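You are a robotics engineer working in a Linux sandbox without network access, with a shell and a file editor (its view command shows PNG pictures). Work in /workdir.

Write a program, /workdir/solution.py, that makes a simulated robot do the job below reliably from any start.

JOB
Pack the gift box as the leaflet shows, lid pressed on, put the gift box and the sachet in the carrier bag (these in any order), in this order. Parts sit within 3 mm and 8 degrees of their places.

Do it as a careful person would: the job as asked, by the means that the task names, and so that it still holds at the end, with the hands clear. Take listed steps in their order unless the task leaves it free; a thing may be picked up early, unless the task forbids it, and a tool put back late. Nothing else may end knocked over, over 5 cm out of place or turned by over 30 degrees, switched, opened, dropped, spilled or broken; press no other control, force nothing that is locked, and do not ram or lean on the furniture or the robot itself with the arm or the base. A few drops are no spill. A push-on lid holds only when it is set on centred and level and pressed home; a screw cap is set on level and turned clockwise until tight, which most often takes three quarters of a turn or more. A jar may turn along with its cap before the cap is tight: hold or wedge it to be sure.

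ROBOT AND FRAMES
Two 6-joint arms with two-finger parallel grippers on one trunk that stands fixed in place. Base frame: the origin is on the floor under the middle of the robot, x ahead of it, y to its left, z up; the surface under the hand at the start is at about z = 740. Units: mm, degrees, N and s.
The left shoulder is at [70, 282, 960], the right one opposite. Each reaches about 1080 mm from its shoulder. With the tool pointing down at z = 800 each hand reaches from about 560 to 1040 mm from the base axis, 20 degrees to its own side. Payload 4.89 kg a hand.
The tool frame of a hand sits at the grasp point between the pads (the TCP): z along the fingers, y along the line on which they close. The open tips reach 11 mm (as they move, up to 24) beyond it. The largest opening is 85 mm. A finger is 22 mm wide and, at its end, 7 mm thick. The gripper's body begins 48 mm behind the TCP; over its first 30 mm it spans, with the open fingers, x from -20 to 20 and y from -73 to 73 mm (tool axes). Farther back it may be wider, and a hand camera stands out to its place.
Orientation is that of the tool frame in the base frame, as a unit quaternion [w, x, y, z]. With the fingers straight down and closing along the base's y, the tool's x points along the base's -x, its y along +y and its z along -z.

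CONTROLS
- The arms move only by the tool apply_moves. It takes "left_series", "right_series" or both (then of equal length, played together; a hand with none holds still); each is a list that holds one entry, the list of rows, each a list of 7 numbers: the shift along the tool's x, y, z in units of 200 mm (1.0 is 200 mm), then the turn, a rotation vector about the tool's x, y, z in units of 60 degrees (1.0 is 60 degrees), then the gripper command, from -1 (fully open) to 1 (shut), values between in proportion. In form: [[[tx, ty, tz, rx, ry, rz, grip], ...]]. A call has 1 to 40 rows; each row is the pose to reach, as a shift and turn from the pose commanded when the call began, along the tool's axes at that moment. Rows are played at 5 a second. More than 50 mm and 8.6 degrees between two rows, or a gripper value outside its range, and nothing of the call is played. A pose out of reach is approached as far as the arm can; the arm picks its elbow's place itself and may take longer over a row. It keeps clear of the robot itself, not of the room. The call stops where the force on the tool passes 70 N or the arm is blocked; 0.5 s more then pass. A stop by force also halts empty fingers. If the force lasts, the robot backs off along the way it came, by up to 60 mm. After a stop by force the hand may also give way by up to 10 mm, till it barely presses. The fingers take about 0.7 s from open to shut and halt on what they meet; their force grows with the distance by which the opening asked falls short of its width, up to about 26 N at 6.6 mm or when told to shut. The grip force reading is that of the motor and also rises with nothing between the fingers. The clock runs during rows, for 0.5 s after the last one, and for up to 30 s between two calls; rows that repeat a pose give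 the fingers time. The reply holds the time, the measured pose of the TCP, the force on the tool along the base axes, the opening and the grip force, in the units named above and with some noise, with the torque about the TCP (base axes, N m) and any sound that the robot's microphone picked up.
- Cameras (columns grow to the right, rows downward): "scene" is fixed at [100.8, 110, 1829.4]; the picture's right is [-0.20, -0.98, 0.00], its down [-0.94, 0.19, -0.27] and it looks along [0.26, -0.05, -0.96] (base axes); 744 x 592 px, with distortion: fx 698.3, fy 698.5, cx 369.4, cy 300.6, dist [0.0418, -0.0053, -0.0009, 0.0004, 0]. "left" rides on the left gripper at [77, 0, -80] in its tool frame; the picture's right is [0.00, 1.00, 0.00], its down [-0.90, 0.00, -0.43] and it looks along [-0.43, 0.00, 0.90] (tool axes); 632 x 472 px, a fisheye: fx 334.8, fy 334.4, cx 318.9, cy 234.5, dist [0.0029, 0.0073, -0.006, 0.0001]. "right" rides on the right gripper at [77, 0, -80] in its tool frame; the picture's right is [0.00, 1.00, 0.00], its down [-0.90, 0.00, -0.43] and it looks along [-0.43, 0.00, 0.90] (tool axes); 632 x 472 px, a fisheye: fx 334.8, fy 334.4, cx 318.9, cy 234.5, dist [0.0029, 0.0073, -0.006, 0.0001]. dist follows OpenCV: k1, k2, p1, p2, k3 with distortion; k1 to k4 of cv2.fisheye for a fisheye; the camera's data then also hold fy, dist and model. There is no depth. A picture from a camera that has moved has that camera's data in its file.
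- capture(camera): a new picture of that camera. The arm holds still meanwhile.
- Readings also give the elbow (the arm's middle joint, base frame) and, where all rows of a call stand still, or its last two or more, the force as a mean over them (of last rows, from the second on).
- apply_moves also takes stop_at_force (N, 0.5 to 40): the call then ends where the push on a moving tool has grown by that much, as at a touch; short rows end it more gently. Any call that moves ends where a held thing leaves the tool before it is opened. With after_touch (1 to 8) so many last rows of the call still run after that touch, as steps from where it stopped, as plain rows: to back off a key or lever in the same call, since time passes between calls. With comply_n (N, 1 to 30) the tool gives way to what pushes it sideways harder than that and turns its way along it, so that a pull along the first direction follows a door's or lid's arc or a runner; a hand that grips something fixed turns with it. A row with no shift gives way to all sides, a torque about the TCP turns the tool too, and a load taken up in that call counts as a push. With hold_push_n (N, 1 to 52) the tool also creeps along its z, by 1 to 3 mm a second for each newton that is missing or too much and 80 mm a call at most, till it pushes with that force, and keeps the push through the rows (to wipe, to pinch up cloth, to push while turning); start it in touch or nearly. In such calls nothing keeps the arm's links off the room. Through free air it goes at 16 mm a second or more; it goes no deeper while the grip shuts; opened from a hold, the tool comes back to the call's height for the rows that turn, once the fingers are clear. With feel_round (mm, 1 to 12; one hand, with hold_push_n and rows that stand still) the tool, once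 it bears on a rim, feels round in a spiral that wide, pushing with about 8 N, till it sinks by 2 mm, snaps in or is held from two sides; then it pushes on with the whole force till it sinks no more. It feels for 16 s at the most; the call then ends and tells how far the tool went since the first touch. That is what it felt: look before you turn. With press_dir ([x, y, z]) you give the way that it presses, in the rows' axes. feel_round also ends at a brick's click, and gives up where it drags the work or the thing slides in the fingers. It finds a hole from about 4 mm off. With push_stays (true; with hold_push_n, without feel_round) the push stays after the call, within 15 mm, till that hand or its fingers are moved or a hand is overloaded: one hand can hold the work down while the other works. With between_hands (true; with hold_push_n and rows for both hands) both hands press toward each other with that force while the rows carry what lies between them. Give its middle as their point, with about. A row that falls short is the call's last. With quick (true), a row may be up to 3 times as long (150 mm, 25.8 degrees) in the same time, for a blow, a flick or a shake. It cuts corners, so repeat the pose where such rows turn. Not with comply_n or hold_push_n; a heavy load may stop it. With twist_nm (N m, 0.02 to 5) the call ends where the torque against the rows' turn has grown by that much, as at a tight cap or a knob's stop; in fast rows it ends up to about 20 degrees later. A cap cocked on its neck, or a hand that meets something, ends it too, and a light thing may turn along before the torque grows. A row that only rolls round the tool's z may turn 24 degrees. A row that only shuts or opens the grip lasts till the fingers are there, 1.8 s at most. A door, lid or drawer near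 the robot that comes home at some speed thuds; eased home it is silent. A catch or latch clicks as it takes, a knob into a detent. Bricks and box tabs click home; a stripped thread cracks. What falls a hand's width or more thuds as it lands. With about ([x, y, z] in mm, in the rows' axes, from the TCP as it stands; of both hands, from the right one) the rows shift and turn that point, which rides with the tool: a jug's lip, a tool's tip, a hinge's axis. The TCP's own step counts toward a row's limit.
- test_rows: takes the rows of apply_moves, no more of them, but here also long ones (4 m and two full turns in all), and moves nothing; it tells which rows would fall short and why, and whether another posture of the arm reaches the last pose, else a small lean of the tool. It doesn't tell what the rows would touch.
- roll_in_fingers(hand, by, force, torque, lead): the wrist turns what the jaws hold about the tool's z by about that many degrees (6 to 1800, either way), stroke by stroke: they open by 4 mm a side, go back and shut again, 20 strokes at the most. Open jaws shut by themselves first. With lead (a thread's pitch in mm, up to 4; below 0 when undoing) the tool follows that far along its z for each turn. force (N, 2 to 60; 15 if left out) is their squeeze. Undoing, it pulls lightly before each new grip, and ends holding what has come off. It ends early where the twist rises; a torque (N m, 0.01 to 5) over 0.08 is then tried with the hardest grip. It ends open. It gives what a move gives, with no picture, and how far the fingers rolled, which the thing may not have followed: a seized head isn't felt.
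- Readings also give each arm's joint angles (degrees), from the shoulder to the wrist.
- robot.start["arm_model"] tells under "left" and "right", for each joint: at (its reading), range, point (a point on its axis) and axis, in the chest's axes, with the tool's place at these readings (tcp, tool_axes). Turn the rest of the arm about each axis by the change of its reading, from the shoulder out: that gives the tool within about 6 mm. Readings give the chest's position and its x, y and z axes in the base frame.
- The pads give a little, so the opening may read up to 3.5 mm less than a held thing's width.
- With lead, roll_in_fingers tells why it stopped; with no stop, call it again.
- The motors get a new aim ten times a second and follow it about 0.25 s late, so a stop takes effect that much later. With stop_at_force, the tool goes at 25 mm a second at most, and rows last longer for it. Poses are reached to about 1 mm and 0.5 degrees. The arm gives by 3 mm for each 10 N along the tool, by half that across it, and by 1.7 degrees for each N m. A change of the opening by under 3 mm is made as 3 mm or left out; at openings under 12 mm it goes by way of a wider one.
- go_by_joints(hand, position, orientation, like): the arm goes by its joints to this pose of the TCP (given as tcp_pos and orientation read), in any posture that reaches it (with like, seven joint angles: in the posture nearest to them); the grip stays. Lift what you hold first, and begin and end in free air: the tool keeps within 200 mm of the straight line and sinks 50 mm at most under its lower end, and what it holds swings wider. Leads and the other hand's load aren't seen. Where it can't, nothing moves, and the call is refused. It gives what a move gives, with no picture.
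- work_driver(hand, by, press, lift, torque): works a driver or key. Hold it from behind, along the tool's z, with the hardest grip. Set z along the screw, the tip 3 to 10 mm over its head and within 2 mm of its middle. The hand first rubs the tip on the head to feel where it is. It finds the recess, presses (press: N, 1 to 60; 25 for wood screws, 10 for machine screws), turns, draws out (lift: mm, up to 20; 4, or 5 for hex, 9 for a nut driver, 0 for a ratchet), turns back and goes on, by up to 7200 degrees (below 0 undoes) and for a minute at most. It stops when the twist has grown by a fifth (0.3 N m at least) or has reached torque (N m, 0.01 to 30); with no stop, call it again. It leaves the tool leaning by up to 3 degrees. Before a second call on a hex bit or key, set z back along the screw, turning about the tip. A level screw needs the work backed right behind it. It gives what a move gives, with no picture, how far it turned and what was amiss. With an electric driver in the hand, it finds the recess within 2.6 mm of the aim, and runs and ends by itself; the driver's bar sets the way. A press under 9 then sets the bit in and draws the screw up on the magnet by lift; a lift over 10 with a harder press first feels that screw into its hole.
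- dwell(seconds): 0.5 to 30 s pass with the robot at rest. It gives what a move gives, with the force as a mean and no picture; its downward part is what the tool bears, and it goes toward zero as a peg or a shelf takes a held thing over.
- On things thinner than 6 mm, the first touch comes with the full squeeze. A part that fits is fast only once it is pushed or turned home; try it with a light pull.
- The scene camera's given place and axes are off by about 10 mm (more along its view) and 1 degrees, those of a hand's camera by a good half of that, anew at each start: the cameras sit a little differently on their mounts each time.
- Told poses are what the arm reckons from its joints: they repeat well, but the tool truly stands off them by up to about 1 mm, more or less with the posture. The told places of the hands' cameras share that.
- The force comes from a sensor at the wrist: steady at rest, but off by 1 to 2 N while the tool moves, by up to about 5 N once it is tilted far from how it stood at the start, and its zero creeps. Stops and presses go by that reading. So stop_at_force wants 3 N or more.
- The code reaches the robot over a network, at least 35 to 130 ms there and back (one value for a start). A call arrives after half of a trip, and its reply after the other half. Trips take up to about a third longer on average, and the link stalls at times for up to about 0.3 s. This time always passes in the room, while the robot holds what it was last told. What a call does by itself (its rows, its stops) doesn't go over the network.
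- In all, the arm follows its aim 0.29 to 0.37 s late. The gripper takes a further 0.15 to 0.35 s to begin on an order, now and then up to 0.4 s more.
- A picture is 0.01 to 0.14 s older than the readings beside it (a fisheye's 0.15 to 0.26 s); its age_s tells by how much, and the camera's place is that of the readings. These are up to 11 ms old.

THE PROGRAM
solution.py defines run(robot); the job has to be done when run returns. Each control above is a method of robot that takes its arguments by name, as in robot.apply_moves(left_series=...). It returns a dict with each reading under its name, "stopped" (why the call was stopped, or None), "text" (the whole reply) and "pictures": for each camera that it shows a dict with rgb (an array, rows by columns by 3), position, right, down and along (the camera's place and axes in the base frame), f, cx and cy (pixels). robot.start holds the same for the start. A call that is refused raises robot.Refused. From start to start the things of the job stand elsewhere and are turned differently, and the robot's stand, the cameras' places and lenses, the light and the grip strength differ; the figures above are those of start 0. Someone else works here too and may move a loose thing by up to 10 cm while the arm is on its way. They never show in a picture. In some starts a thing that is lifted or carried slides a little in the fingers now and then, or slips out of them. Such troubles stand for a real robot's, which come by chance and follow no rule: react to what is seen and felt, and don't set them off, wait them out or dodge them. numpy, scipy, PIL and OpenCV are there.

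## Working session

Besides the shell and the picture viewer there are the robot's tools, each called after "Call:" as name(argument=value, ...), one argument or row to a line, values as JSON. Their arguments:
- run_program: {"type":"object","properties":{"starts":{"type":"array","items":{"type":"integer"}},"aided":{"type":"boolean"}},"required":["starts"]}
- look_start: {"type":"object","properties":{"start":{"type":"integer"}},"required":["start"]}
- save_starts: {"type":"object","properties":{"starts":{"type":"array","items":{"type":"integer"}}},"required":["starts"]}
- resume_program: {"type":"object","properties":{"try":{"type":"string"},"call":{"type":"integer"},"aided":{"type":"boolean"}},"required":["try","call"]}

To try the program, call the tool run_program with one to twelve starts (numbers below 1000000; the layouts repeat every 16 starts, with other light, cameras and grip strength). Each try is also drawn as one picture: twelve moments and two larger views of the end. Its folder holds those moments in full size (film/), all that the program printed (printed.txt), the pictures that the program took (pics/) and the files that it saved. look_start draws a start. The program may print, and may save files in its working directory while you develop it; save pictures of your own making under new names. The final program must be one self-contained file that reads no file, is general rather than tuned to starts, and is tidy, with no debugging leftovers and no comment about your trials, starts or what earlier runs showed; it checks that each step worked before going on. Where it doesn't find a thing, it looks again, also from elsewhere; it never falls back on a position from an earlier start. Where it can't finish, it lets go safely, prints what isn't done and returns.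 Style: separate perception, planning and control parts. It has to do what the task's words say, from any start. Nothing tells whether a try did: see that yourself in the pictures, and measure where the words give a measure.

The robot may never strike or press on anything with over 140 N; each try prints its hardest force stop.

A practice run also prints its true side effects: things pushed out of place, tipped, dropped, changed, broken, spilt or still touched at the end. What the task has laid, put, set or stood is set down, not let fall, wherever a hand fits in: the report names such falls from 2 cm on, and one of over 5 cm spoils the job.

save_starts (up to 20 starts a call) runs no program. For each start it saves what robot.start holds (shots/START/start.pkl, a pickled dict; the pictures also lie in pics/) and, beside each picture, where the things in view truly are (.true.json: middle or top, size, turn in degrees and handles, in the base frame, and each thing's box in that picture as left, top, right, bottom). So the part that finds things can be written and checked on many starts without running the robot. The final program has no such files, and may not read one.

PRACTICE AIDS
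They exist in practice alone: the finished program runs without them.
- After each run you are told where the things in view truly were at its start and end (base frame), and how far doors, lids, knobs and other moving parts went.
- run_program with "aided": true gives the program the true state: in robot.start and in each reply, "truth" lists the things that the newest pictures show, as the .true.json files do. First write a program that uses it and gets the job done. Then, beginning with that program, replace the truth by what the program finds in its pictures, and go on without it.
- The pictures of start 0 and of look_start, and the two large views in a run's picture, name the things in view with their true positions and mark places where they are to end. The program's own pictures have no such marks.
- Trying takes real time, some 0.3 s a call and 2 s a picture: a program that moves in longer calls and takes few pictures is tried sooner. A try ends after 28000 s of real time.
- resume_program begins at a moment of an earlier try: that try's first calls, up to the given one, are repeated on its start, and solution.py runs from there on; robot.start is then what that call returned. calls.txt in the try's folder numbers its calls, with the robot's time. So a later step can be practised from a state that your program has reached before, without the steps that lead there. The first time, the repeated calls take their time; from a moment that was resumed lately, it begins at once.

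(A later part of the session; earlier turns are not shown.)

```bash
cd /workdir && cat dev/p4_*.py dev/p3_*.py dev/lib.py
```

```text
# ---- What is known of the table ------------------------------------------------------

MAT_TOP = TABLE_TOP + 6
SHUT_BOX = shift(z=16.5)
HOLDER = Block(shift(-55, -10, 11), np.array([17.0, 9.0, 8.0]))


class World:
    """The things and where they were last seen; the packed parts count as part of the box."""

    def __init__(self):
        self.shapes, self.poses = dict(SHAPES), {}
        self.packed, self.last_seen = [], {}
        self.side_wall = None

    def set_packed(self, names):
        self.packed = names
        self.shapes["box"] = SHAPES["shut box"] if "lid" in names else box_shape(names)

    def unpack_lid(self, height):
        """Takes the lid to be a loose thing again, which lies some mm too high on the box."""
        self.poses["box"] = self.poses["box"] @ inverse(SHUT_BOX)
        self.poses["lid"] = self.poses["box"] @ shift(z=height) @ PLACES["lid"]
        self.set_packed(self.packed[:-1])

    def where(self, name):
        if name not in self.poses:
            raise Trouble(f"the {name} is not to be seen")
        return self.poses[name]

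    def forget(self, name):
        if name in self.poses:
            self.last_seen[name] = self.poses.pop(name)

    def likely_place(self, name):
        if name in self.last_seen:
            return self.last_seen[name][:3, 3]
        return carry(self.poses["mat"], HOLDER.T[:3, 3]) if name == "tag" else None

    def solids(self, name):
        return [solid.moved(self.poses[name]) for solid in self.shapes[name].solids] if name in self.poses else []

    def blocks(self, but=()):
        """Everything that stands on the table or on the mat."""
        holder = [HOLDER.moved(self.poses["mat"])] if "mat" in self.poses else []
        return holder + [solid for name in self.poses if name not in (*but, "mat") for solid in self.solids(name)]

    def over_bag(self, point):
        bag = self.poses.get("bag")
        return bag is not None and (np.abs(carry(inverse(bag), point)) < SHAPES["bag"].size / 2 + 30)[:2].all()

    def beside_mat(self, x, y, z=0.0):
        return np.array([*(self.poses["mat"][:2, 3] + (x, y)), z])

    def fixtures(self):
        """The table, the mat, the walls and the shelf, placed from what was seen."""
        fixed = [block((-100, -1500, 0), (1500, 1500, TABLE_TOP))]
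        if "mat" not in self.poses:
            return fixed
        x, y, _ = self.beside_mat(0, 0)
        back = self.poses["leaflet"][0, 3] if "leaflet" in self.poses else x + 215
        side = y - 670 if self.side_wall is None else self.side_wall
        if "leaflet" not in self.poses:
            fixed.append(Block(self.leaflet_at(215, -140), SHAPES["leaflet"].size / 2 + (100, 0, 0)))
        if "bag" not in self.poses:
            fixed.append(block((x - 70, y - 600, 0), (x + 110, y - 285, 975)))
        return fixed + self.solids("mat") + [
            block((back + 117, -1500, 0), (1500, 1500, 2500)),
            block((back - 92, -1500, 1275), (1500, 1500, 2500)), block((x - 200, -1500, 0), (1500, side, 2500)),
            block((x - 200, y + 450, 0), (1500, 1500, 830))]

    def areas(self, near=None):
        """Where to search, in turn: round a place, on the mat, and on all of the table."""
        x, y, _ = self.beside_mat(0, 0)
        table = np.array([(x - 185, x + 320), (y - 640, y + 430)])
        wishes = [[(x - 140, x + 140), (y - 270, y + 270)], table]
        if near is not None:
            wishes[:0] = [[(c - reach, c + reach) for c in near[:2]] for reach in (60, 220)]
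        return [np.clip(wish, table[:, :1], table[:, 1:]) for wish in wishes]

    def on_mat(self, points):
        """How far points are inside the mat's edge."""
        return (SHAPES["mat"].size / 2 - np.abs(carry(inverse(self.poses["mat"]), points)))[..., :2].min(axis=-1)

    def level_rests(self, name, T):
        """The poses near T in which the thing rests flat on the mat or on the table."""
        shape = self.shapes[name]
        up = max((A[:3, :3] @ up for A in (T @ S for S in shape.symmetries) for up, _ in shape.rests), key=lambda up: up[2])
        level = pose(T[:3, 3], raising(up)[:3, :3] @ T[:3, :3])
        inside = self.on_mat(T[:3, 3])
        lifts = [floor - shape.lowest(level) for floor, near in ((MAT_TOP, inside > -8), (TABLE_TOP, inside < 8)) if near]
        return [shift(z=lift) @ level for lift in lifts if angle(up, Z) < 20 and abs(lift) < 8]

    def refit(self, name, views, slack=4.0):
        """Makes a thing's pose exact from new views; False if it is not seen where it was."""
        shape, guess = self.shapes[name], self.poses[name]
        blocks = self.blocks(but=[name])
        tilt = float(np.clip(300 / shape.size.max(), 3, 8))
        best = max((fit_shape(views, shape, guess, [slack, slack, 2, tilt, tilt, 5], (2 * slack, 4, 3, 2, 1.5), blocks,
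                              start=nudged(guess, np.array([0, 0, 0, *lean, 0])))
                    for lean in [(0, 0), (tilt, 0), (-tilt, 0), (0, tilt), (0, -tilt)]), key=lambda fit: fit.support)
        flats = [fit_shape(views, shape, level, [slack, slack, 0.3, 0.05, 0.05, 5], (5, 3, 2, 1.5), blocks)
                 for level in self.level_rests(name, best.T) or self.level_rests(name, guess)]
        LOG(name, "refit", len(views), [round(f.support, 2) for f in [best] + flats], end=" ")
        inside = self.on_mat(carry(best.T, shape.corners))
        leeway = 0.06 if inside.min() < 3 and inside.max() > -3 else 0.2
        best = max([fit for fit in flats if fit.support > best.support - leeway] or [best], key=lambda fit: fit.support)
        LOG(best.count, "col %.2f" % colour_match(views, shape, best.T, blocks), "moved", pose_error(best.T, guess)[:3], "err", ERR(name, best.T), "tilt %.1f" % angle(best.T[:3, 2], Z))
        if not convincing(best, views, shape, blocks, 0.4):
            return False
        self.poses[name] = best.T
        return True

    def in_view(self, name, views):
        corners = carry(self.poses[name], self.shapes[name].corners)
        return any(view.shows(corners, self.blocks(but=[name])).mean() > 0.4 for view in views)

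    def gone(self, name, view):
        """True if a view looks at a thing's place and shows it elsewhere or not at all."""
        shape, T, blocks = self.shapes[name], self.poses[name], self.blocks(but=[name])
        here = fit_shape([view], shape, T, [0.5] * 6, (2.5, 1.5), blocks)
        LOG(name, "newest %.2f" % here.support, here.count)
        if here.count < 25 or here.support > 0.45:
            return False
        near = fit_shape([view], shape, T, [8, 8, 0.5, 0.5, 0.5, 10], (20, 12, 6, 3, 1.5), blocks)
        return here.support < 0.25 or near.support > here.support + 0.15 or colour_match([view], shape, T, blocks) < 0.5

    def find(self, name, views, areas, floors=(TABLE_TOP + 3,), rests=None):
        """Searches the areas in turn for a thing; True if it was found."""
        self.poses.pop(name, None)
        for area in areas:
            fit = search(views, self.shapes[name], area, floors, self.blocks(), rests)
            if fit:
                self.poses[name] = fit.T
                self.refit(name, views)
                self.tell_way_up(name, views)
                return True
        return False

    def tell_way_up(self, name, views):
        """The tag and the lid have the same outline either way up."""
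        tell = {"tag": print_upward, "lid": rim_downward}.get(name)
        if tell and name in self.poses:
            self.poses[name] = tell(views, self.poses[name])

    def find_again(self, name, views):
        """Seeks a lost thing under what now covers its old place, lying on top of other things, or leaning on them."""
        if name in self.last_seen:
            self.poses[name], shape = self.last_seen[name], self.shapes[name]
            if not self.refit(name, views):
                self.find(name, views, self.areas(self.likely_place(name))[:2], MAT_TOP + np.arange(0, 50, 12),
                          shape.rests + shape.leanings())

    def fit_in_box(self, name, views, box):
        """Fits the box, which may have been nudged, and a part near its place in it; also gives what hides the part."""
        shape, place, blocks = self.shapes[name], box @ PLACES[name], []
        if name != "lid":
            covered = [solid.moved(place) for solid in shape.solids] + self.blocks(but=["box"])
            box = fit_shape(views, self.shapes["box"], box, [2, 2, 0.3, 0.1, 0.1, 1], blocks=covered).T
            blocks = [blind.moved(box) for blind in self.shapes["box"].blinds or [block((-95, -29, -9), (95, 29, 7))]]
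        return box, fit_shape(views, shape, box @ PLACES[name], [2, 2, 3, 3, 3, 3], (5, 4, 2.5, 1.5), blocks), blocks

    def seated(self, name, views, felt=False):
        """Whether a part is seen in its place in the box, clearly unless it was also felt there; if so, it is packed."""
        shape = self.shapes[name]
        box, fit, blocks = max((self.fit_in_box(name, views, self.poses["box"] @ flip) for flip in self.shapes["box"].symmetries),
                               key=lambda found: found[1].support)
        off = carry(fit.T, shape.corners) - carry(box @ PLACES[name], shape.corners)
        aside, rise = off.mean(axis=0)[:2], off[:, 2].max()
        LOG(name, "SEAT", pose_error(inverse(box) @ fit.T, PLACES[name]), "rise %.1f s %.2f" % (rise, fit.support), fit.count, "col %.2f" % colour_match(views, shape, fit.T, blocks))
        if np.linalg.norm(aside) > 4.5 or rise > (9 if name == "lid" else 4):
            return False
        if fit.support < 0.8 and fit.support * colour_match(views, shape, fit.T, blocks) < (0.14 if felt else 0.4):
            return False
        self.poses["box"] = shift(*aside) @ box @ SHUT_BOX if name == "lid" else box
        self.set_packed(self.packed + [name])
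        return True

    def fit_fixture(self, name, views, starts):
        """Fits the mat or the leaflet, which stand square on the table, from the best of some starts."""
        slack = [30, 30, 0.5, 0.1, 0.1, 3]
        blocks = self.blocks(but=[name])
        fit = max((fit_shape(views, SHAPES[name], T, slack, (25, 14, 7, 3), blocks) for T in starts), key=lambda fit: fit.support)
        fit = fit_shape(views, SHAPES[name], fit.T, slack, (5, 3, 2, 1.5), blocks)
        LOG(name, "fixture %.2f" % fit.support, fit.T[:3, 3], heading(fit.T[:3, 0]), ERR(name, fit.T))
        if fit.support > 0.35:
            self.poses[name] = fit.T

    def find_mat(self, views):
        fit = search(views, SHAPES["mat"], [(200, 750), (-350, 450)], [TABLE_TOP], yaws=range(-99, -80, 2), support=0.3)
        if not fit:
            raise Trouble("the mat is not in view")
        self.poses["mat"] = SHAPES["mat"].resting(Z, heading(fit.T[:3, 0]), (*fit.T[:2, 3], TABLE_TOP))

    def refit_mat(self, views):
        """Makes the mat's pose exact; its colour alone may have misled, so the places round it are tried too."""
        self.fit_fixture("mat", views, [shift(x, y) @ self.poses["mat"] for x in range(-140, 141, 35) for y in range(-70, 71, 35)])

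    def leaflet_at(self, x, y):
        return SHAPES["leaflet"].resting(SHAPES["leaflet"].rests[0][0], -90, self.beside_mat(x, y, TABLE_TOP))


# ---- Searching for a shape by its colours --------------------------------------------

TABLE_TOP = 740.0
MAT_GREY = 150.0


def ramp(values, zero, one):
    return np.clip((values - zero) / (one - zero), 0, 1)


def tints(rgb):
    """Redness, yellowness, rosiness (which warm or cool light leaves alone) and brightness."""
    r, g, b = np.moveaxis(np.log(rgb / MAT_GREY + 0.02), -1, 0)
    return r - g, g - b, r - g - 0.7 * (g - b), np.maximum(np.maximum(r, g), b)


def colour_shares(rgb, gain):
    """How well a camera's colours match each of COLOURS, from 0 to 1."""
    red, yellow, rose, light = tints(rgb * gain)
    glare = ramp(rgb[..., 1], 205, 230)
    plain = ramp(np.abs(yellow), 0.3, 0.18) * ramp(rose, 0.2, 0.13) * ramp(rose, -0.08, -0.03)
    reddish = ramp(yellow, -0.01, 0.05) * ramp(yellow, 0.75, 0.5)
    golden = np.maximum(ramp(yellow, 0.12, 0.3) * ramp(rose, 0.08, -0.02), ramp(yellow, 0.4, 0.65))
    shares = {
        "gold": np.maximum(golden * ramp(red, -0.1, -0.02) * ramp(light, -1.3, -0.9), glare / 2),
        "pink": ramp(rose, 0.12, 0.2) * ramp(yellow, 0.07, 0.0) * ramp(light, -0.6, -0.3),
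        "green": ramp(red, -0.06, -0.14) * ramp(yellow, 0.06, 0.16),
        "brown": ramp(rose, 0.14, 0.26) * reddish * ramp(light, 0.25, 0.05) * ramp(light, -1.3, -0.9),
        "copper": ramp(rose, 0.08, 0.14) * reddish,
        "white": plain * np.maximum(ramp(rose, 0.015, 0.045) * ramp(light, -0.15, 0.15), glare),
        "dark": ramp(light, -0.4, -0.62) * ramp(yellow, 0.55, 0.35),
        "mat": plain * ramp(rose, 0.05, 0.02) * ramp(light, -0.9, -0.6) * (1 - glare),
    }
    return np.stack([shares[name] for name in COLOURS], -1)


def balance_colours(camera, views, area):
    """Sets the camera's gain so that the mat, the least rosy of the plain surfaces, is grey."""
    grid = np.stack(np.meshgrid(*(np.arange(low, high, 6) for low, high in area), [TABLE_TOP]), -1).reshape(-1, 3)
    rgb = np.vstack([sample(view.raw, view.pixels(grid)[None])[0][view.shows(grid)] for view in views])
    camera.gain = MAT_GREY / np.median(rgb[rgb.min(axis=1) > 0.6 * rgb.max(axis=1)], axis=0)
    for _ in range(2):
        _, yellow, rose, light = tints(rgb * camera.gain)
        plain = (np.abs(yellow) < 0.15) & (np.abs(rose) < 0.12) & (light > -0.55) & (rgb.max(axis=1) < 235)
        camera.gain = MAT_GREY / np.median(rgb[plain & (rose <= np.percentile(rose[plain], 40))], axis=0)


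class Evidence:
    """The colours that some views agree on, level by level over an area of the table."""

    def __init__(self, views, area, step, blocks):
        self.step, self.levels = step, {}
        self.grid = np.stack(np.meshgrid(*(np.arange(low, high, step) for low, high in area), indexing="ij"), -1)
        self.pictures = []
        for view in views:
            height, width = view.raw.shape[:2]
            coarse = np.stack(np.meshgrid(np.arange(0, width, 4), np.arange(0, height, 4)), -1) + 2.0
            depth = np.where(view.framed(coarse), view.free_way(view.rays(coarse), blocks), 0)
            shares = colour_shares(view.raw, view.camera.gain).astype(np.float32)
            self.pictures.append((view, shares, depth))

    def level(self, number):
        """For each colour, a map from -1/2 (not there) over 0 (not seen) to 1/2 (there)."""
        if number not in self.levels:
            points = np.dstack([self.grid, np.full(self.grid.shape[:2], number * self.step)])
            total, count = 0.0, 0.3
            for view, shares, depth in self.pictures:
                uv = view.pixels(points)
                u, v = np.moveaxis(np.clip(np.rint(uv), 0, np.array(shares.shape[1::-1]) - 1).astype(int), -1, 0)
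                seen = view.framed(uv) & (np.linalg.norm(points - view.T[:3, 3], axis=-1) < depth[v // 4, u // 4] + 3)
                total, count = total + (shares[v, u] - 0.5) * seen[..., None], count + seen[..., None]
            self.levels[number] = np.moveaxis(total / count, -1, 0).astype(np.float32, order="C")
        return self.levels[number]

    def match(self, points, weights, colour):
        """The mean evidence of a colour at points that are given from each place of the grid."""
        score = np.zeros(self.grid.shape[:2], np.float32)
        rows, columns = score.shape
        for (i, j, k), weight in zip(np.rint(points / self.step).astype(int), weights / weights.sum()):
            if abs(i) < rows and abs(j) < columns:
                source = self.level(k)[colour, max(i, 0):rows + min(i, 0), max(j, 0):columns + min(j, 0)]
                score[max(-i, 0):rows + min(-i, 0), max(-j, 0):columns + min(-j, 0)] += np.float32(weight) * source
        return score

    def score(self, shape, T):
        """A map of how well a shape fits: all its colours are there, and one of them ends around it."""
        points, colours = carry(T, shape.paints[:, :3]), shape.paints[:, 6].astype(int)
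        weights = 0.15 + shape.paints[:, 3:6] @ T[2, :3]
        corners, halo = carry(T, shape.corners), []
        for a, b, side in sides_of(corners[ConvexHull(corners[:, :2]).vertices] * (1, 1, 0)):
            halo += list(np.linspace(a, b, 2 * int(np.linalg.norm(b - a) / 9) + 3)[1::2] + 7 * side)
        halo = np.array(halo[::len(halo) // 24 + 1]) + np.percentile(points[weights > 0, 2], 70) * Z
        groups = [(weights > 0) & (colours == colour) for colour in set(colours[weights > 0])]
        inside = [self.match(points[group], weights[group], colours[group][0]) for group in groups]
        around = [self.match(halo, np.ones(len(halo)), colours[group][0]) for group in groups]
        return 0.35 * (np.min(inside, axis=0) + np.mean(inside, axis=0)) - 0.3 * np.min(around, axis=0)


def propose(evidence, shape, floor, rests, yaws):
    """Likely poses, with their scores, of a shape that rests at the given height: a few places, each with a few turns."""
    yaw_step = min(15.0, np.degrees(3 * evidence.step / shape.size.max()))
    for up, period in rests:
        turns = np.arange(0, max(period, 1), yaw_step) if yaws is None else np.array(yaws)
        poses = [shape.resting(up, yaw, (0, 0, floor)) for yaw in turns]
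        scores = np.array([evidence.score(shape, T) for T in poses])
        best = scores.max(axis=0)
        peaks = np.argwhere((best == ndimage.maximum_filter(best, 11)) & (best > 0.03))
        for peak in sorted(peaks, key=lambda peak: -best[tuple(peak)])[:4]:
            near = np.abs(evidence.grid - evidence.grid[tuple(peak)]).max(axis=-1) < 5.5 * evidence.step
            around, left = scores[:, near], np.ones(len(turns), bool)
            while left.any() and around[left].max() > 0.7 * around.max():
                k, place = np.unravel_index((around * left[:, None]).argmax(), around.shape)
                left &= np.abs(wrap(turns - turns[k], max(period, 1))) > 25
                yield around[k, place], shift(*evidence.grid[near][place]) @ poses[k]


def colour_match(views, shape, T, blocks=()):
    """How well the pictures show the shape's colours where they should be, from 0 to 1."""
    points, normals = carry(T, shape.paints[:, :3]), shape.paints[:, 3:6] @ T[:3, :3].T
    colours = shape.paints[:, 6].astype(int)
    blocks = [*blocks, *(blind.moved(T) for blind in shape.blinds)]
    hits, counts = np.zeros((2, len(COLOURS)))
    for view in views:
        seen = view.shows(points, blocks) & ((unit(view.T[:3, 3] - points) * normals).sum(1) > 0.25)
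        shares = colour_shares(sample(view.raw, view.pixels(points)[None])[0], view.camera.gain)
        np.add.at(hits, colours[seen], shares[seen, colours[seen]])
        np.add.at(counts, colours[seen], 1)
    shares = hits[counts > 2] / (counts[counts > 2] + 0.5)
    return float(np.exp(np.log(shares + 0.02).mean())) if len(shares) else 0.0


SURE_SUPPORT, SURE_COLOUR = 0.55, 0.35


def search(views, shape, area, floors, blocks=(), rests=None, yaws=None, support=SURE_SUPPORT):
    """The best fit of a shape that rests in the area at one of some heights, or None if it is not in the pictures."""
    step = float(np.clip(shape.size.max() / 45, 3, 6))
    slack = [2 * step + views[0].camera.margin] * 3 + [np.clip(500 / shape.size.max(), 1, 12)] * 2 + [15]
    reaches = np.geomspace(0.6 * step ** 2 + views[0].camera.margin / 2, 2.5, 4)
    fits, evidence = [], Evidence(views, area, step, blocks)
    proposals = [(score, T) for floor in floors for score, T in propose(evidence, shape, floor, rests or shape.rests, yaws)
                 if all(part.distance(T[:3, 3]) > -7 for part in blocks)]
    LOG("proposals", len(proposals))
    for _, T in sorted(proposals, key=lambda proposal: -proposal[0])[:60]:
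        showing = [view for view in views if view.shows(carry(T, shape.corners), blocks).any()]
        if showing:
            fits.append(fit_shape(showing, shape, T, slack, reaches, blocks))
    fits = [fit for fit in fits if fit.count > 40]
    fits = sorted(fits, key=lambda fit: -fit.support * colour_match(views, shape, fit.T, blocks))[:3]
    fits = [fit_shape(views, shape, fit.T, slack, (4, 3, 2, 1.5, 1.5), blocks) for fit in fits]
    fits = [fit for fit in fits if convincing(fit, views, shape, blocks, support)]
    return max(fits, key=lambda fit: fit.support, default=None)


def convincing(fit, views, shape, blocks, support=SURE_SUPPORT):
    return fit.support > support and colour_match(views, shape, fit.T, blocks) > SURE_COLOUR


def print_upward(views, T):
    """The pose of the tag, turned so that the half which bears the print is its upper one."""
    face = np.stack(np.meshgrid(np.arange(-14, 14.1, 1.0), 0.0, np.arange(-17, 17.1, 1.0), indexing="ij"), -1)[:, 0]
    points, lead = carry(T, face), 0.0
    for view in views:
        if abs(unit(view.T[:3, 3] - T[:3, 3]) @ T[:3, 1]) > 0.4 and view.shows(points).all():
            blue = np.log(sample(view.raw, view.pixels(points))[..., 2] + 5)
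            ink = np.abs(blue - cv2.GaussianBlur(blue, (0, 0), 2.5))
            lead += (ink * np.sign(face[..., 2])).mean()
    LOG("print lead %.3f" % lead, "upright %.2f" % T[2, 2])
    return T @ turn(Y, 180) if lead < 0 and abs(T[2, 2]) < 0.9 else T


def rim_downward(views, T):
    """The pose of the lid, turned so that the side which shows a rim is its lower one."""
    def rim_seen(guess):
        found = [find_edges(view, SHAPES["lid's rim"], guess, 2.5) for view in views]
        return sum(agreeing(edges, edges.offset, 0.5) - 0.35 * len(edges.index) for edges in found)

    LOG("rim %.0f %.0f" % (rim_seen(T), rim_seen(T @ turn(X, 180))), "upright %.2f" % T[2, 2])
    return max((T, T @ turn(X, 180)), key=rim_seen)


def inside_of_bag(view, T):
    """The colours that a view from above shows in the bag."""
    level = np.stack(np.meshgrid(np.arange(-108, 109, 4.0), np.arange(-52, 53, 4.0), -25.0), -1)[:, :, 0]
    return np.log(cv2.GaussianBlur(sample(view.raw, view.pixels(carry(T, level))), (0, 0), 1.0) + 10)


def differs(colours, before):
    change = np.abs(colours - before - np.median(colours - before, axis=(0, 1))).max(axis=-1)
    LOG("bag change %.3f" % (change > 0.25).mean())
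    return (change > 0.25).mean() > 0.05
import glob, pickle, json, sys, time, os
src = ''.join(open(f).read() for f in sorted(glob.glob('/workdir/dev/p[0-9]*_*.py')))
exec(compile(src, 'sol', 'exec'), globals())
np.set_printoptions(precision=2, suppress=True, linewidth=170)
NAMES = {'gift box': 'box', 'black box insert': 'insert', 'mini face cream pot': 'face cream', 'mini clay mask pot': 'clay mask', 'mini night cream pot': 'night cream', 'pink guest soap': 'soap', 'small thank-you tag': 'tag', 'gold box lid': 'lid', 'sachet': 'sachet', 'carrier bag': 'bag'}
def truth_of(s):
    out = {}
    for c in ('scene', 'left', 'right'):
        for t in json.load(open(f'/workdir/shots/{s % 16}/pics/000_{c}.true.json'))['things']:
            if t['name'] in NAMES: out.setdefault(NAMES[t['name']], t)
    return out
def tpose(t): return pose(t['centre']) @ turn(Z, t.get('yaw', -90))
def toolpose(st, h):
    q = st[h + '_orientation']; return pose(st[h + '_tcp_pos'], Rotation.from_quat(list(q[1:]) + [q[0]]).as_matrix())
def loadview(f, cam, w=85):
    d = pickle.load(open(f, 'rb'))
    if 'png' in d['pic']: d['pic']['rgb'] = cv2.imdecode(d['pic']['png'], 1)
    v = View(d['pic'], cam[d['side']] if isinstance(cam, dict) else cam, d.get('opening', w)); v.rgb = d['pic']['rgb']; v.truth = d.get('truth'); v.side = d.get('side'); return v
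def overlay(view, items, scale=3, size=None, centre=None, gamma=0.8, blocks=()):
    im = cv2.resize((255 * np.clip(view.raw / 255, 0, 1) ** gamma).astype(np.uint8)[..., ::-1].copy(), None, fx=scale, fy=scale, interpolation=cv2.INTER_CUBIC)
    for shape, T in items:
        e = find_edges(view, shape, T, 1.5, blocks)
        for uv, w, o in zip(view.pixels(e.points), e.weight / e.expected, e.offset):
            cv2.circle(im, tuple(int(round(x * 4)) for x in (uv + 0.5) * scale - 0.5), 4, (0, 255, 0) if w > 0.3 and abs(o) < 1 else (0, 0, 255), -1, shift=2)
    if size:
        c = (view.pixels(items[0][1][:3, 3]) if centre is None else np.array(centre)) * scale
        im = cv2.getRectSubPix(im, size, (float(c[0]), float(c[1])))
    return im
def mosaic(ims, cols, f='/tmp/a.png'):
    ims = list(ims)
    while len(ims) % cols: ims.append(ims[0] * 0)
    cv2.imwrite(f, np.vstack([np.hstack(ims[k:k + cols]) for k in range(0, len(ims), cols)]))
def survey_dir(s): return glob.glob(f'/workdir/runs/0[01][09]_start{s}')[0]
def survey(s, cams=None):
    cams = cams or {'left': Camera(), 'right': Camera()}
    V = [loadview(f, cams) for f in sorted(glob.glob(survey_dir(s) + '/v*.pkl'))]
    tr = {}
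    for v in V:
        for t in v.truth:
            tr.setdefault({**NAMES, 'gift kit board': 'mat', 'gift box leaflet': 'leaflet'}.get(t['name'], t['name']), t)
    return cams, V[:7], V[7:], tr
def calibrated(s):
    c = pickle.load(open('/workdir/dev/cal_survey.pkl', 'rb'))[s]
    return survey(s, {h: Camera(T, margin=2) for h, T in c.items()})
def true_pose(n, t):
    T = tpose(t)
    if n == 'mat': T[2, 3] = 743
    if n == 'leaflet': T = shift(-23, 0, 1) @ T @ turn(X, 60)
    return T
QUIET = [True]
def LOG(*a, **k):
    if not QUIET[0]: print(*a, **k)
def ERR(name, T): return T[:3, 3].round(1)
def true_world(s):
    """World from the survey pictures of start s (16..31)."""
    f = f'/workdir/dev/world{s}.pkl'
    w = World()
    if not os.path.exists(f):
        cams, VL, VR, tr = calibrated(s)
        balance_colours(cams['left'], VL[:4], [(250, 600), (-100, 350)])
        for n in ('mat', 'leaflet'): w.poses[n] = true_pose(n, tr[n])
        w.poses['bag'] = true_pose('bag', tr['bag'])
        for n in ['box', 'insert', 'lid', 'sachet', 'clay mask', 'night cream', 'soap', 'face cream', 'tag']:
            assert w.find(n, VL, w.areas(tr[n]['centre'])[(1 if n in ('box', 'insert', 'lid', 'sachet') else 0):]), n
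        pickle.dump(w.poses, open(f, 'wb'))
    w.poses = pickle.load(open(f, 'rb')); w.side_wall = w.poses['bag'][1, 3] - 262
    return w
def run_cams(d):
    """Cameras as calibrated in a run's log."""
    import re
    cams = {'left': Camera(), 'right': Camera()}
    for l in open(d + '/log.txt'):
        if l.startswith('calibrated'):
            a = [np.array(x.split(), float) for x in re.findall(r'\[([-\d\.\s]+)\]', l)[:3]]
            cams[l.split()[1]] = Camera(pose(a[0][:3], twist(a[0])[:3, :3]), a[2], 2.0)
    return cams
def run_views(d, nums, cams=None):
    cams = cams or run_cams(d)
    return [loadview(f'{d}/v{n:03d}.pkl', cams) for n in nums]
def truths(V):
    tr = {}
    for v in V:
        for t in v.truth or []:
            tr[{**NAMES, 'gift kit board': 'mat', 'gift box leaflet': 'leaflet'}.get(t['name'], t['name'])] = t
    return tr
```

```bash
cd /workdir && cat dev/p5_*.py
```

```text
# ======================================================================================
# Planning
# ======================================================================================

# ---- The arm and the room it needs ---------------------------------------------------

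SIDES = {"left": 1, "right": -1}
UPPER_ARM, FOREARM = 425.0, 392.0
ARM_RADII = np.array([50.0, 62, 62, 62, 55, 58, 62, 72])


@dataclass
class Posture:
    points: np.ndarray
    shoulder: np.ndarray
    bearing: float
    roll: float


def posture(side, T):
    """Points along the arm, its bearing and the wrist's roll for a tool pose; None if out of reach."""
    sign, tool_x, tool_z = SIDES[side], T[:3, 0], T[:3, 2]
    base, wrist3 = np.array([60.0, 420.0 * sign, 960.0]), T[:3, 3] - 242 * tool_z
    radius = np.linalg.norm((wrist3 - base)[:2])
    bearing = heading(wrist3 - base) + sign * np.degrees(np.arcsin(134 / max(radius, 134)))
    across = turn(Z, bearing)[:3, 1]
    link = unit(np.cross(tool_z, across))
    wrist2 = wrist3 - 100 * link
    wrist1 = wrist2 + 127 * sign * across
    span = np.linalg.norm(wrist1 - base)
    roll = sign * heading([-link @ tool_x, np.cross(link, tool_x) @ tool_z])
    if radius < 190 or not 170 < span < 800 or abs(tool_z @ across) > 0.9:
        return None
    along, line = (UPPER_ARM ** 2 - FOREARM ** 2 + span ** 2) / (2 * span), unit(wrist1 - base)
    elbow = base + along * line + np.sqrt(UPPER_ARM ** 2 - along ** 2) * np.cross(line, across)
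    points = np.array([wrist3 + 45 * tool_z, wrist3, wrist2, *np.linspace(wrist1, elbow, 5)])
    return Posture(points, base - 138 * sign * across, bearing, roll)


def arm_blocks(side, T):
    """The room that an arm takes, with the distance that the other arm has to keep."""
    arm = posture(side, T)
    base = np.array([60.0, 420.0 * SIDES[side], 960.0])
    elbow = arm.points[-1] + arm.shoulder - base
    return [block((-90, -120, -330), (140, 120, 60)).moved(T), rod(arm.points[3], arm.points[-1], 90),
            rod(arm.shoulder + 90 * unit(arm.shoulder - elbow), elbow, 110), rod(base - 300 * Z, base + 110 * Z, 110)]


@functools.cache
def gripper_skin(opening):
    """Points on the gripper, and the extra room that each needs; the finger ends come first."""
    parts = finger_blocks(opening)
    ends = np.vstack([part.skin(6) for part in parts[:4]])
    rest = np.vstack([part.skin(14) for part in parts[4:] + PALM + CAMERA_HOUSING])
    return np.vstack([ends, rest]), np.concatenate([np.zeros(len(ends)), np.full(len(rest), 3.0)])


def skin_of(blocks):
    return np.vstack([np.zeros((0, 3))] + [part.skin(10) for part in blocks])


def clearance(side, T, opening, blocks, load=skin_of([])):
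    """The least distance of the arm, the gripper and its load from the blocks; negative if out of reach."""
    arm = posture(side, T)
    if arm is None or abs(arm.roll) > 170:
        return -1e3
    skin, extra = gripper_skin(round(opening))
    points = np.vstack([carry(T, skin), carry(T, load), arm.points])
    extra = np.concatenate([extra, np.zeros(len(load)), ARM_RADII])
    return min((part.distance(points) - extra).min() for part in blocks)


def eased(start, end, step, spin=None):
    """Poses on a straight line that start and end gently; step is the most mm for a row."""
    between, degrees = orientation_path(start, end, spin)
    length = np.linalg.norm(end[:3, 3] - start[:3, 3])
    count = int(np.ceil(max(length / step, degrees / 7.5, 1e-3) * 1.5))
    t = np.arange(1, count + 1) / count
    return [pose(start[:3, 3] + s * (end[:3, 3] - start[:3, 3]), between(s)) for s in t * t * (3 - 2 * t)]


def path_through(side, stops, step):
    """Poses from stop to stop; the wrist goes the way round that its joint allows."""
    path = []
    for start, end in zip(stops, stops[1:]):
        a, b = posture(side, start), posture(side, end)
        spin = b.bearing - a.bearing + SIDES[side] * (b.roll - a.roll) if a and b else None
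        if max(apart(start, end)) > 0.05:
            path += eased(start, end, step, spin)
    return path or stops[-1:]


def at_height(T, z):
    return pose((*T[:2, 3], z), T[:3, :3])


# ---- Grasps --------------------------------------------------------------------------

@dataclass(eq=False)
class Grasp:
    """The tool's pose in a thing's frame, the width held, and the openings to come with, to hold and to let go.

    The hold needs some force, the thing may give by some mm in it, and the tips may be aimed some mm into the table.
    """
    T: np.ndarray
    width: float
    opening: float
    squeeze: float
    release: float
    cost: float = 0.0
    force: float = 8.0
    give: float = 6.0
    scrape: float = 0.0


def grasp_at(point, yaw, width, opening, squeeze, release, lean=0, depth=0.0, frame=np.eye(4), **more):
    """A grasp whose tips go some depth past a point; with no lean it comes from the top of the frame."""
    T = frame @ tool_down(point, yaw, lean) @ shift(z=depth - tip_reach(width))
    return Grasp(T, width, opening, squeeze, release, **{"cost": 0.1 * abs(depth - 5) * bool(lean)} | more)


def leaning_grasps(point, yaw, width, opening, depths, **more):
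    """Grasps from all sides round one closing line, to stand up or turn what has toppled."""
    leans = [sign * lean for lean in (30, 45, 60, 90, 120, 135, 150) for sign in (1, -1)] + [180]
    return [grasp_at(point, yaw, width, opening, width - 5, min(width + 12, opening), lean, depth, scrape=1.5, **more)
            for lean in leans for depth in depths]


def endwise_grasp(yaw):
    """A grasp of a lying pot or soap by its two ends, for where its sides are crowded."""
    return grasp_at((0, 0, 0), 0, 40, 56, 35, 52, depth=4, frame=turn(Z, yaw) @ turn(X, 90) @ turn(Y, 90), cost=2.0)


def edge_grasp(yaw, lean, height):
    """A light grasp of the lying tag by its side edges; one corner of each pad reaches round, at some height."""
    t = np.radians(lean)
    point = (0, np.sign(lean * yaw) * (11 * abs(np.cos(t)) - 3), height - 11 * abs(np.sin(t)) * np.sign(round(np.cos(t), 3)))
    return grasp_at(point, yaw, 34, 46, 31, 42, lean, force=3.5, scrape=4.5, cost=1.0)


def upending_grasps(name, **more):
    """Grasps of a long thing from its four sides.

    Those that lean to its front end stand it on its back end, and from there lay it down on any side.
    """
    _, width, height = SHAPES[name].size
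    sides = [(0, width, height), (180, width, height), (90, height, width), (-90, height, width)]
    return [grasp_at((0, 0, max(up / 2 - 11, 6)), 0, across, across + 16, across - 3, across + 12, lean, 7, turn(X, roll), **more)
            for roll, across, up in sides for lean in (45, 0) if roll or lean]


POTS = ("face cream", "clay mask", "night cream")
# The grasps that fit the room at a thing's final place. The card lid bears only a light squeeze.
SEATING_GRASPS = {name: [grasp_at((0, 0, 6.5), 0, 34, 52, 29, 44)] for name in POTS} | {
    "insert": [grasp_at((-2.75, 0, -1), yaw, 9.5, 28, 0, 24) for yaw in (90, -90)],
    "soap": [grasp_at((0, 0, 6.5), 0, 32, 50, 27, 42)],
    "tag": [grasp_at((0, 0, 12), 0, 2, 16, 0, 12.5)] + [edge_grasp(90, lean, 16) for lean in (35, 45, -35, -45)],
    "lid": [grasp_at((-10, 0, 2), 0, 58, 72, 55.2, 68, force=5.5)],
    "box": [grasp_at((0, 0, -6), 0, 58, 76, 54.5, 68, force=7.0)],
    "shut box": [grasp_at((0, 0, 3.5), 0, 58, 76, 54.5, 65, force=7.0),
                 grasp_at((0, 0, 7), 0, 51, 69, 47.5, 58, frame=turn(X, 90), force=7.0, cost=2.0)],
    "sachet": [grasp_at((0, 0, 30.5), 0, 2.5, 34, 0, 13)],
}
OTHER_GRASPS = {name: leaning_grasps((0, 0, 0), 0, 34, 52, [5]) + [endwise_grasp(0)] for name in POTS} | {
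    "soap": (leaning_grasps((0, 0, 0), 0, 32, 48, [4, -4]) + leaning_grasps((0, 0, 0), 90, 16, 32, [4])
             + [grasp_at((0, 0, 6.5), 90, 16, 32, 11, 28), endwise_grasp(0), endwise_grasp(90)]),
    "tag": [edge_grasp(90, sign * lean, 0) for lean in (60, 90, 120) for sign in (1, -1)],
    "insert": upending_grasps("insert"),
    "lid": upending_grasps("lid", force=5.5),
    "sachet": leaning_grasps((0, 0, -26), 90, 71, WIDEST, [6], force=4.0, give=14.0),
}


@dataclass
class Hold:
    """A pose of a thing at which one hand has room for one grasp."""
    T: np.ndarray
    cost: float
    out_of_reach: bool = False


@dataclass
class Transfer:
    """One carry of a thing from hold to hold; it is final if it ends at the thing's goal."""
    side: str
    grasp: Grasp
    holds: tuple
    cost: float
    final: bool

    @property
    def start(self):
        return self.holds[0].T

    @property
    def end(self):
        return self.holds[1].T


def links(start, end, extra=0.0, final=False):
    """The carries between two sets of holds."""
    pairs = {key: (start[key], end[key]) for key in start if key in end}
    return [Transfer(*key, (a, b), a.cost + b.cost + extra, final)
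            for key, (a, b) in pairs.items() if not (a.out_of_reach or b.out_of_reach)]


def cheapest(transfers):
    return min((transfer.cost for transfer in transfers), default=np.inf)


HOVER = 75.0
SAFE_HEIGHT = 880.0


class Planner:
    """Finds routes, viewpoints and carries in the world as it is known."""

    def __init__(self, world):
        self.world = world

    def parking(self, side):
        if side == "left":
            return tool_down((270, 690, 1080))
        wall = self.world.side_wall
        return tool_down((310, -330 if wall is None else min(wall + 230, -300), 1070))

    def obstacles(self, side, but=()):
        other = "right" if side == "left" else "left"
        return self.world.fixtures() + self.world.blocks(but) + arm_blocks(other, self.parking(other))

    def routes(self, side, start, end, opening, load):
        """Free ways from pose to pose, the shortest first: to some height, across, and on to the end."""
        blocks, skin = self.obstacles(side), skin_of(load)
        tight = min(8, *(clearance(side, T, opening, blocks, skin) for T in (start, end))) - 1
        lowest = max(min(start[2, 3], end[2, 3]), 0 if load else SAFE_HEIGHT)
        heights = [lowest + rise for rise in (0, 20, 45, 75, 110, 150, 200, 250) if not rise or lowest + rise < 1100]
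        middle = self.world.beside_mat(-40, -40) if "mat" in self.world.poses else np.array([380.0, 0, 0])

        def free(stops, need):
            return all(clearance(side, T, opening, blocks, skin) >= need for T in path_through(side, stops, 35))

        for wanted, detour, height in itertools.product(dict.fromkeys((18, tight, min(tight, 3))), (False, True), heights):
            up, down = (at_height(T, height if detour else max(height, T[2, 3])) for T in (start, end))
            halfway = path_through(side, [up, down], 45)
            across = [up, *[pose(middle + height * Z, halfway[len(halfway) // 2][:3, :3])] * detour, down]
            if all(free(stops, min(tight, wanted)) for stops in ([start, up], [down, end])) and free(across, wanted):
                yield [start, *across, end]

    def viewpoint(self, side, target, yaw, pitch, distance, load):
        """A free pose from which the camera sees the target, or None."""
        blocks, skin = self.obstacles(side), skin_of(load)
        for farther, swing in itertools.product((0, 40, 90), (0, 20, -20)):
            T = tool_down((0, 0, 0), yaw + swing, pitch)
            T[:3, 3] = target - carry(T, CAMERA_MOUNT[:3, 3] + (distance + farther) * unit([-0.3, 0, 0.95]))
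            if T[2, 3] > 850 and clearance(side, T, WIDEST, blocks, skin) > 18:
                return T
        return None

    def grip_room(self, side, T, grasp, blocks, above=40.0):
        """The clearance for coming to a tool pose, shutting there, and lifting."""
        room, T = np.inf, shift(z=grasp.scrape) @ T
        for A, opening in ((T, grasp.opening), (T, grasp.width), (T @ shift(z=-30), grasp.opening),
                           (T @ shift(z=-HOVER), grasp.opening), (shift(z=above) @ T, grasp.width)):
            if room > 0:
                room = min(room, clearance(side, A, opening, blocks))
        return room

    def holds(self, poses, grasps, but, above=40.0, dislike=lambda side, grasp, tool: 0.0):
        """For each hand and grasp, the best of some equal poses of a thing."""
        found = {}
        for side in SIDES:
            blocks = self.obstacles(side, but)
            for T, grasp in itertools.product(poses, grasps):
                tool = T @ grasp.T
                lean = angle(tool[:3, 2], -Z)
                arm = posture(side, tool) if lean < 63 and abs(tool[2, 1]) < 0.4 else None
                if arm is None:
                    continue
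                crossing = max(0.0, -SIDES[side] * tool[1, 3] - 100)
                cost = (grasp.cost / 2 + (lean / 45) ** 2 + (arm.roll / 160) ** 4 + abs(arm.roll) / 400
                        + (crossing / 250) ** 2 + dislike(side, grasp, tool))
                best = found[side, grasp].cost if (side, grasp) in found else np.inf
                if cost < best:
                    room = self.grip_room(side, tool, grasp, blocks, above)
                    cost += (max(0.0, 12 - room) / 8) ** 2
                    if room > 1.5 and cost < best:
                        found[side, grasp] = Hold(T, cost)
        return found

    def grasps(self, name):
        shut = name == "box" and "lid" in self.world.packed
        return SEATING_GRASPS["shut box" if shut else name] + OTHER_GRASPS.get(name, [])

    def resting_holds(self, name, T, but=(), toward=()):
        """Holds of a thing where it rests; best those that need little turning on the way to some other holds."""
        def turning(side, grasp, tool):
            return apart(tool, toward[side, grasp].T @ grasp.T)[1] / 240 if (side, grasp) in toward else 0.0

        return self.holds([T @ S for S in self.world.shapes[name].symmetries], self.grasps(name), [name, *but], dislike=turning)

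    def seat_holds(self, name):
        """Holds at a part's place in the box; best with the camera high up and over the empty end."""
        box = self.world.where("box")
        poses = [box @ flip @ PLACES[name] for flip in self.world.shapes["box"].symmetries]
        if name != "insert":
            poses.append(poses[0] @ turn(Z, 180))
        camera_side = box[:3, 0] * (name not in ("insert", "lid")) + 3 * Z

        def dislike(side, grasp, tool):
            over_parts = tool[:3, 2] @ box[:3, 0] > 0.3
            return np.inf if over_parts else -0.5 * tool[:3, 0] @ camera_side

        return self.holds(poses, SEATING_GRASPS[name], [name, "box"], 90, dislike)

    def bag_holds(self, name, place, above):
        """Holds at a place in the bag; with the box, the camera has room only over the bag's longer end."""
        bag = self.world.where("bag")

        def dislike(side, grasp, tool):
            return np.inf if tool[:3, 0] @ bag[:3, 0] < -0.5 else 0.0

        rolls = (0, -90) if name == "box" else (0,)
        poses = [bag @ place @ flip @ turn(X, roll) for flip in self.world.shapes[name].symmetries for roll in rolls]
        return self.holds(poses, self.grasps(name)[:len(rolls)], [name, "bag"], above, dislike)

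    def free_spots(self, name, blocks):
        """A few places on the mat with the most room round them."""
        reach = np.linalg.norm(self.world.shapes[name].size[:2]) / 2
        grid = np.array([self.world.beside_mat(x, y, MAT_TOP) for x in range(-120, 121, 15) for y in range(-240, 241, 15)])
        grid = grid[self.world.on_mat(grid) > min(reach + 15, 70)]
        room = np.min([part.distance(grid + 12 * Z) for part in blocks], axis=0) - min(reach, 45)
        merit = np.where(room > 8, np.minimum(room, 70) - 0.1 * np.linalg.norm(grid[:, :2] - (450, 0), axis=1), -np.inf)
        spots = []
        while len(spots) < 3 and np.isfinite(merit.max()):
            spots.append(grid[merit.argmax()])
            merit[np.linalg.norm(grid - spots[-1], axis=1) < 70] = -np.inf
        return spots

    def stages(self, name, start, shun=()):
        """Holds at free spots, with the thing upright, turned by a right angle, or the way up that it starts."""
        shape, blocks = self.world.shapes[name], self.world.blocks(but=[name]) + list(shun)
        rests = shape.rests[:2] + [(up, period) for up, period in shape.rests[2:]
                                   if any(hold.T[2, :3] @ up > 0.9 for hold in start.values())]
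        poses = [shape.resting(up, yaw, spot) for spot in self.free_spots(name, blocks) for up, period in rests
                 for yaw in range(0, (360 if abs(up[2]) < 0.9 else period) or 1, 45)]
        skin = skin_of(shape.solids)
        return [self.resting_holds(name, T) for T in poses
                if min(part.distance(carry(T, skin)).min() for part in blocks) > 10
                and self.world.on_mat(carry(T, shape.corners)).min() > 0]

    def relays(self, name, start, goal):
        """The first carries of the ways from some holds to others that set the thing down on the mat in between."""
        stages = self.stages(name, start) if start and goal else []
        if name == "tag":
            stages = [{key: hold for key, hold in stage.items() if hold.T[2, 2] < 0.5} for stage in stages]
        to_go = [cheapest(links(stage, goal)) for stage in stages]
        for _ in range(2):
            to_go = [min(to_go[k], *(cheapest(links(stage, other, 4 + cost)) for other, cost in zip(stages, to_go)))
                     for k, stage in enumerate(stages)]
        return [transfer for stage, cost in zip(stages, to_go) if np.isfinite(cost) for transfer in links(start, stage, cost)]

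    def crowding(self, name, goal):
        """The things without which there would be more holds for a thing or at its goal, and at last the box."""
        poses = self.world.poses

        def choices():
            return len(self.resting_holds(name, poses[name])) + len(goal())

        gains, now = {}, choices()
        for other in [other for other in poses if other in SEATING_GRASPS and other not in (name, "box")]:
            T = poses.pop(other)
            gains[other] = choices() - now
            poses[other] = T
        helpful = sorted((other for other in gains if gains[other] > 0), key=gains.get, reverse=True)
        return helpful + ["box"] * (name != "box" and "box" in poses)

    def rough_transfers(self, name):
        """Carries to a free spot with the fingers straight down, for a small, firm thing that lies askew."""
        T, shape, grasps = self.world.poses[name], self.world.shapes[name], []
        for yaw, rise in itertools.product(range(0, 360, 15), (-2, 3, 8)):
            width, least = np.ptp(carry(T, shape.corners) @ turn(Z, yaw)[:3, 1]), shape.size.min()
            grasps.append(grasp_at(T[:3, 3] + rise * Z, yaw, width, width + 12, least - 5, width + 12, frame=inverse(T),
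                                   give=width - least + 6, cost=(width + 2 * rise) / 4))
        spots = self.free_spots(name, self.world.blocks(but=[name]))
        ends = [shift(*(spot - (*T[:2, 3], shape.lowest(T)))) @ T for spot in spots]
        return links(self.holds([T], grasps, [name]), self.holds(ends, grasps, [name]))

    def drags(self, name):
        """Ways to slide a thing clear by a press on its top: the hand, the tool's pose there, and the shift."""
        T, shape, others = self.world.where(name), self.world.shapes[name], self.world.blocks(but=[name])
        skin = carry(T, skin_of(shape.solids))
        longest = heading(T[:3, np.argmax(shape.size * np.linalg.norm(T[:2, :3], axis=0))])

        def merit(way):
            room = sum(min(25, *(part.distance(skin + share * way).min() for part in others)) for share in (0.3, 0.6, 1))
            return room + 0.1 * self.world.on_mat(T[:3, 3] + way)

        way = max((50 * turn(Z, longest + bearing)[:3, 0] for bearing in range(0, 360, 90)), key=merit)
        behind = T[:3, 3] + 0.4 * ((skin - T[:3, 3]) @ unit(way)).min() * unit(way)
        tools = [tool_down((*behind[:2], skin[:, 2].max() + tip_reach(0)), longest + yaw) for yaw in (90, -90, 0, 180)]
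        return [(side, tool, way) for tool in tools for side in sorted(SIDES, key=lambda side: -SIDES[side] * T[1, 3])
                if min(clearance(side, A, 0, self.obstacles(side, [name])) for A in (tool, shift(*way) @ tool)) > 3]
```

```bash
cd /workdir && cp -r dev /tmp/dev_bak3 2>/dev/null; mkdir -p dev/bak3 && cp dev/p[0-7]_*.py dev/dbg.py dev/bak3/ && grep -n "CAMERA_MOUNT" dev/p*.py && cat dev/ed.py dev/build.sh dev/dropbuild.sh dev/x_drop.py dev/brief.sh && ls runs/024_start9/pics | head -5 && cat runs/024_start9/pics/$(ls runs/024_start9/pics | grep json | sed -n 8p) | head -c 900; head -c 600 runs/024_start9/calls.txt
```

```text
dev/p1_models.py:6:CAMERA_MOUNT = shift(76.9, 0, -79.85) @ turn(Y, -25.46) @ turn(Z, 90)
dev/p1_models.py:36:CAMERA_HOUSING = [Block(CAMERA_MOUNT @ shift(z=-16), np.full(3, 18.0)), block((40, -12, -135), (85, 12, -105))]
dev/p2_view.py:22:        self.tool = self.told @ inverse(CAMERA_MOUNT)
dev/p5_plan.py:256:            T[:3, 3] = target - carry(T, CAMERA_MOUNT[:3, 3] + (distance + farther) * unit([-0.3, 0, 0.95]))
def sub(f,a,b,n=1):
    f='/workdir/dev/'+f; s=open(f).read(); assert a in s,(f,a); open(f,'w').write(s.replace(a,b,n))
def between(f,a,b,new):
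    f='/workdir/dev/'+f; s=open(f).read(); i=s.index(a); j=s.index(b,i+1) if b else len(s); open(f,'w').write(s[:i]+new+s[j:])
#!/bin/sh
cd /workdir && cat dev/p[0-7]_*.py dev/dbg.py > solution.py && python -c "import ast;ast.parse(open('solution.py').read())" && wc -l solution.py
#!/bin/sh
# dropbuild.sh '"insert": [1, 3, 30], ...'
cd /workdir && sed "s/DROPSPEC/$1/" dev/x_drop.py > /tmp/xd.py && cat dev/p[0-7]_*.py /tmp/xd.py dev/dbg.py > solution.py && python -c "import ast;ast.parse(open('solution.py').read())"

import random as _rnd, os as _os
_DROPS = {DROPSPEC}
MOST_TROUBLES = 10
_plain_send = Hand._send
_STATE = {"job": None, "rows": 0, "load": None, "at": 0}
def _send_with_drops(self, rows, **options):
    job = _STATE["job"]; load = job and job.skills.load
    if load is not _STATE["load"]:
        _STATE.update(load=load, rows=0, at=_rnd.randint(*_DROPS[load.name][1:3]) if load and load.name in _DROPS else 0)
    moving = any(abs(v) > 1e-6 for r in rows for v in r[:6])
    if load and moving and load.name in _DROPS and _DROPS[load.name][0] > 0 and not options and load.grasp in job.planner.grasps(load.name)[:1]:
        spec = _DROPS[load.name]
        k = _STATE["at"] - _STATE["rows"]
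        if len(spec) > 3:   # "near": drop at that distance from the goal
            w = job.world
            goal = (w.poses["box"] @ PLACES[load.name] if load.name in PLACES else w.poses["bag"] @ IN_BAG[load.name])[:2, 3] if ("box" if load.name in PLACES else "bag") in w.poses else np.zeros(2)
            ds = [np.linalg.norm((self.T @ twist(np.array([*np.multiply(r[:3], 200), *np.multiply(r[3:6], 60)])) @ load.T)[:2, 3] - goal) for r in rows]
            k = next((i for i, d in enumerate(ds) if d < _STATE["at"]), 99)
        _STATE["rows"] += len(rows)
        if k < len(rows):
            k = max(k, 0)
            spec[0] -= 1
            wide = grip_for(min(self.opening + 16, 85))
            LOG(">>> DROP", load.name, "row", _STATE["at"])
            if len(spec) > 3:
                _plain_send(self, [list(r) for r in rows[:k + 1]])
            else:
                part = [list(r) for r in rows[:min(k + 4, 40)]]
                for r in part[k:]: r[6] = wide
                _plain_send(self, part)
            _plain_send(self, [[0.0] * 6 + [wide]] * 4)
            _plain_send(self, [[0.0] * 6 + [grip_for(self.asked)]] * 4)
            return "the held thing left the tool"
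    return _plain_send(self, rows, **options)
Hand._send = _send_with_drops
def run(robot):
    job = _STATE["job"] = Job(robot)
    job.run()
#!/bin/sh
# brief.sh run_dir : key lines only
grep -E "TROUBLE|PECK|snapped|BAG|SEAT|calibrat|heard|real|left the tool|blocked" runs/$1/log.txt | sed -E 's/^(#[0-9]+) t[0-9.]+ (left|right) /\1 \2/; s/stopped in row.*(left the tool|blocked).*/\1/' | cut -c1-${2:-130}
000_left.json
000_left.png
000_right.json
000_right.png
000_scene.json
{"position": [322.9, 23.9, 999.9], "right": [-0.9846, 0.175, -0.0029], "down": [0.1678, 0.9484, 0.2689], "along": [0.0499, 0.2643, -0.9631], "f": 334.8, "cx": 318.9, "cy": 234.5, "fy": 334.4, "dist": [0.0029, 0.0073, -0.006, 0.0001], "model": "fisheye", "age_s": 0.185}1 4.2 s apply_moves
2 8.3 s apply_moves
3 8.4 s test_rows
4 13.8 s apply_moves
5 13.9 s capture
6 14.0 s test_rows
7 15.9 s apply_moves
8 16.0 s capture
9 16.2 s test_rows
10 18.1 s apply_moves
11 18.2 s capture
12 18.4 s test_rows
13 20.4 s apply_moves
14 20.4 s capture
15 27.1 s test_rows
16 33.9 s apply_moves
17 36.6 s apply_moves
18 36.7 s capture
19 36.9 s test_rows
20 42.0 s apply_moves
21 42.1 s capture
22 42.2 s test_rows
23 44.8 s apply_moves
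24 44.9 s capture
25 45.1 s test_rows
26 50.6 s apply_moves
27 50.7 s capture
28 50.8 s test_rows
29 53.0 s apply_moves
30 53.0 s capture
31 55.
```

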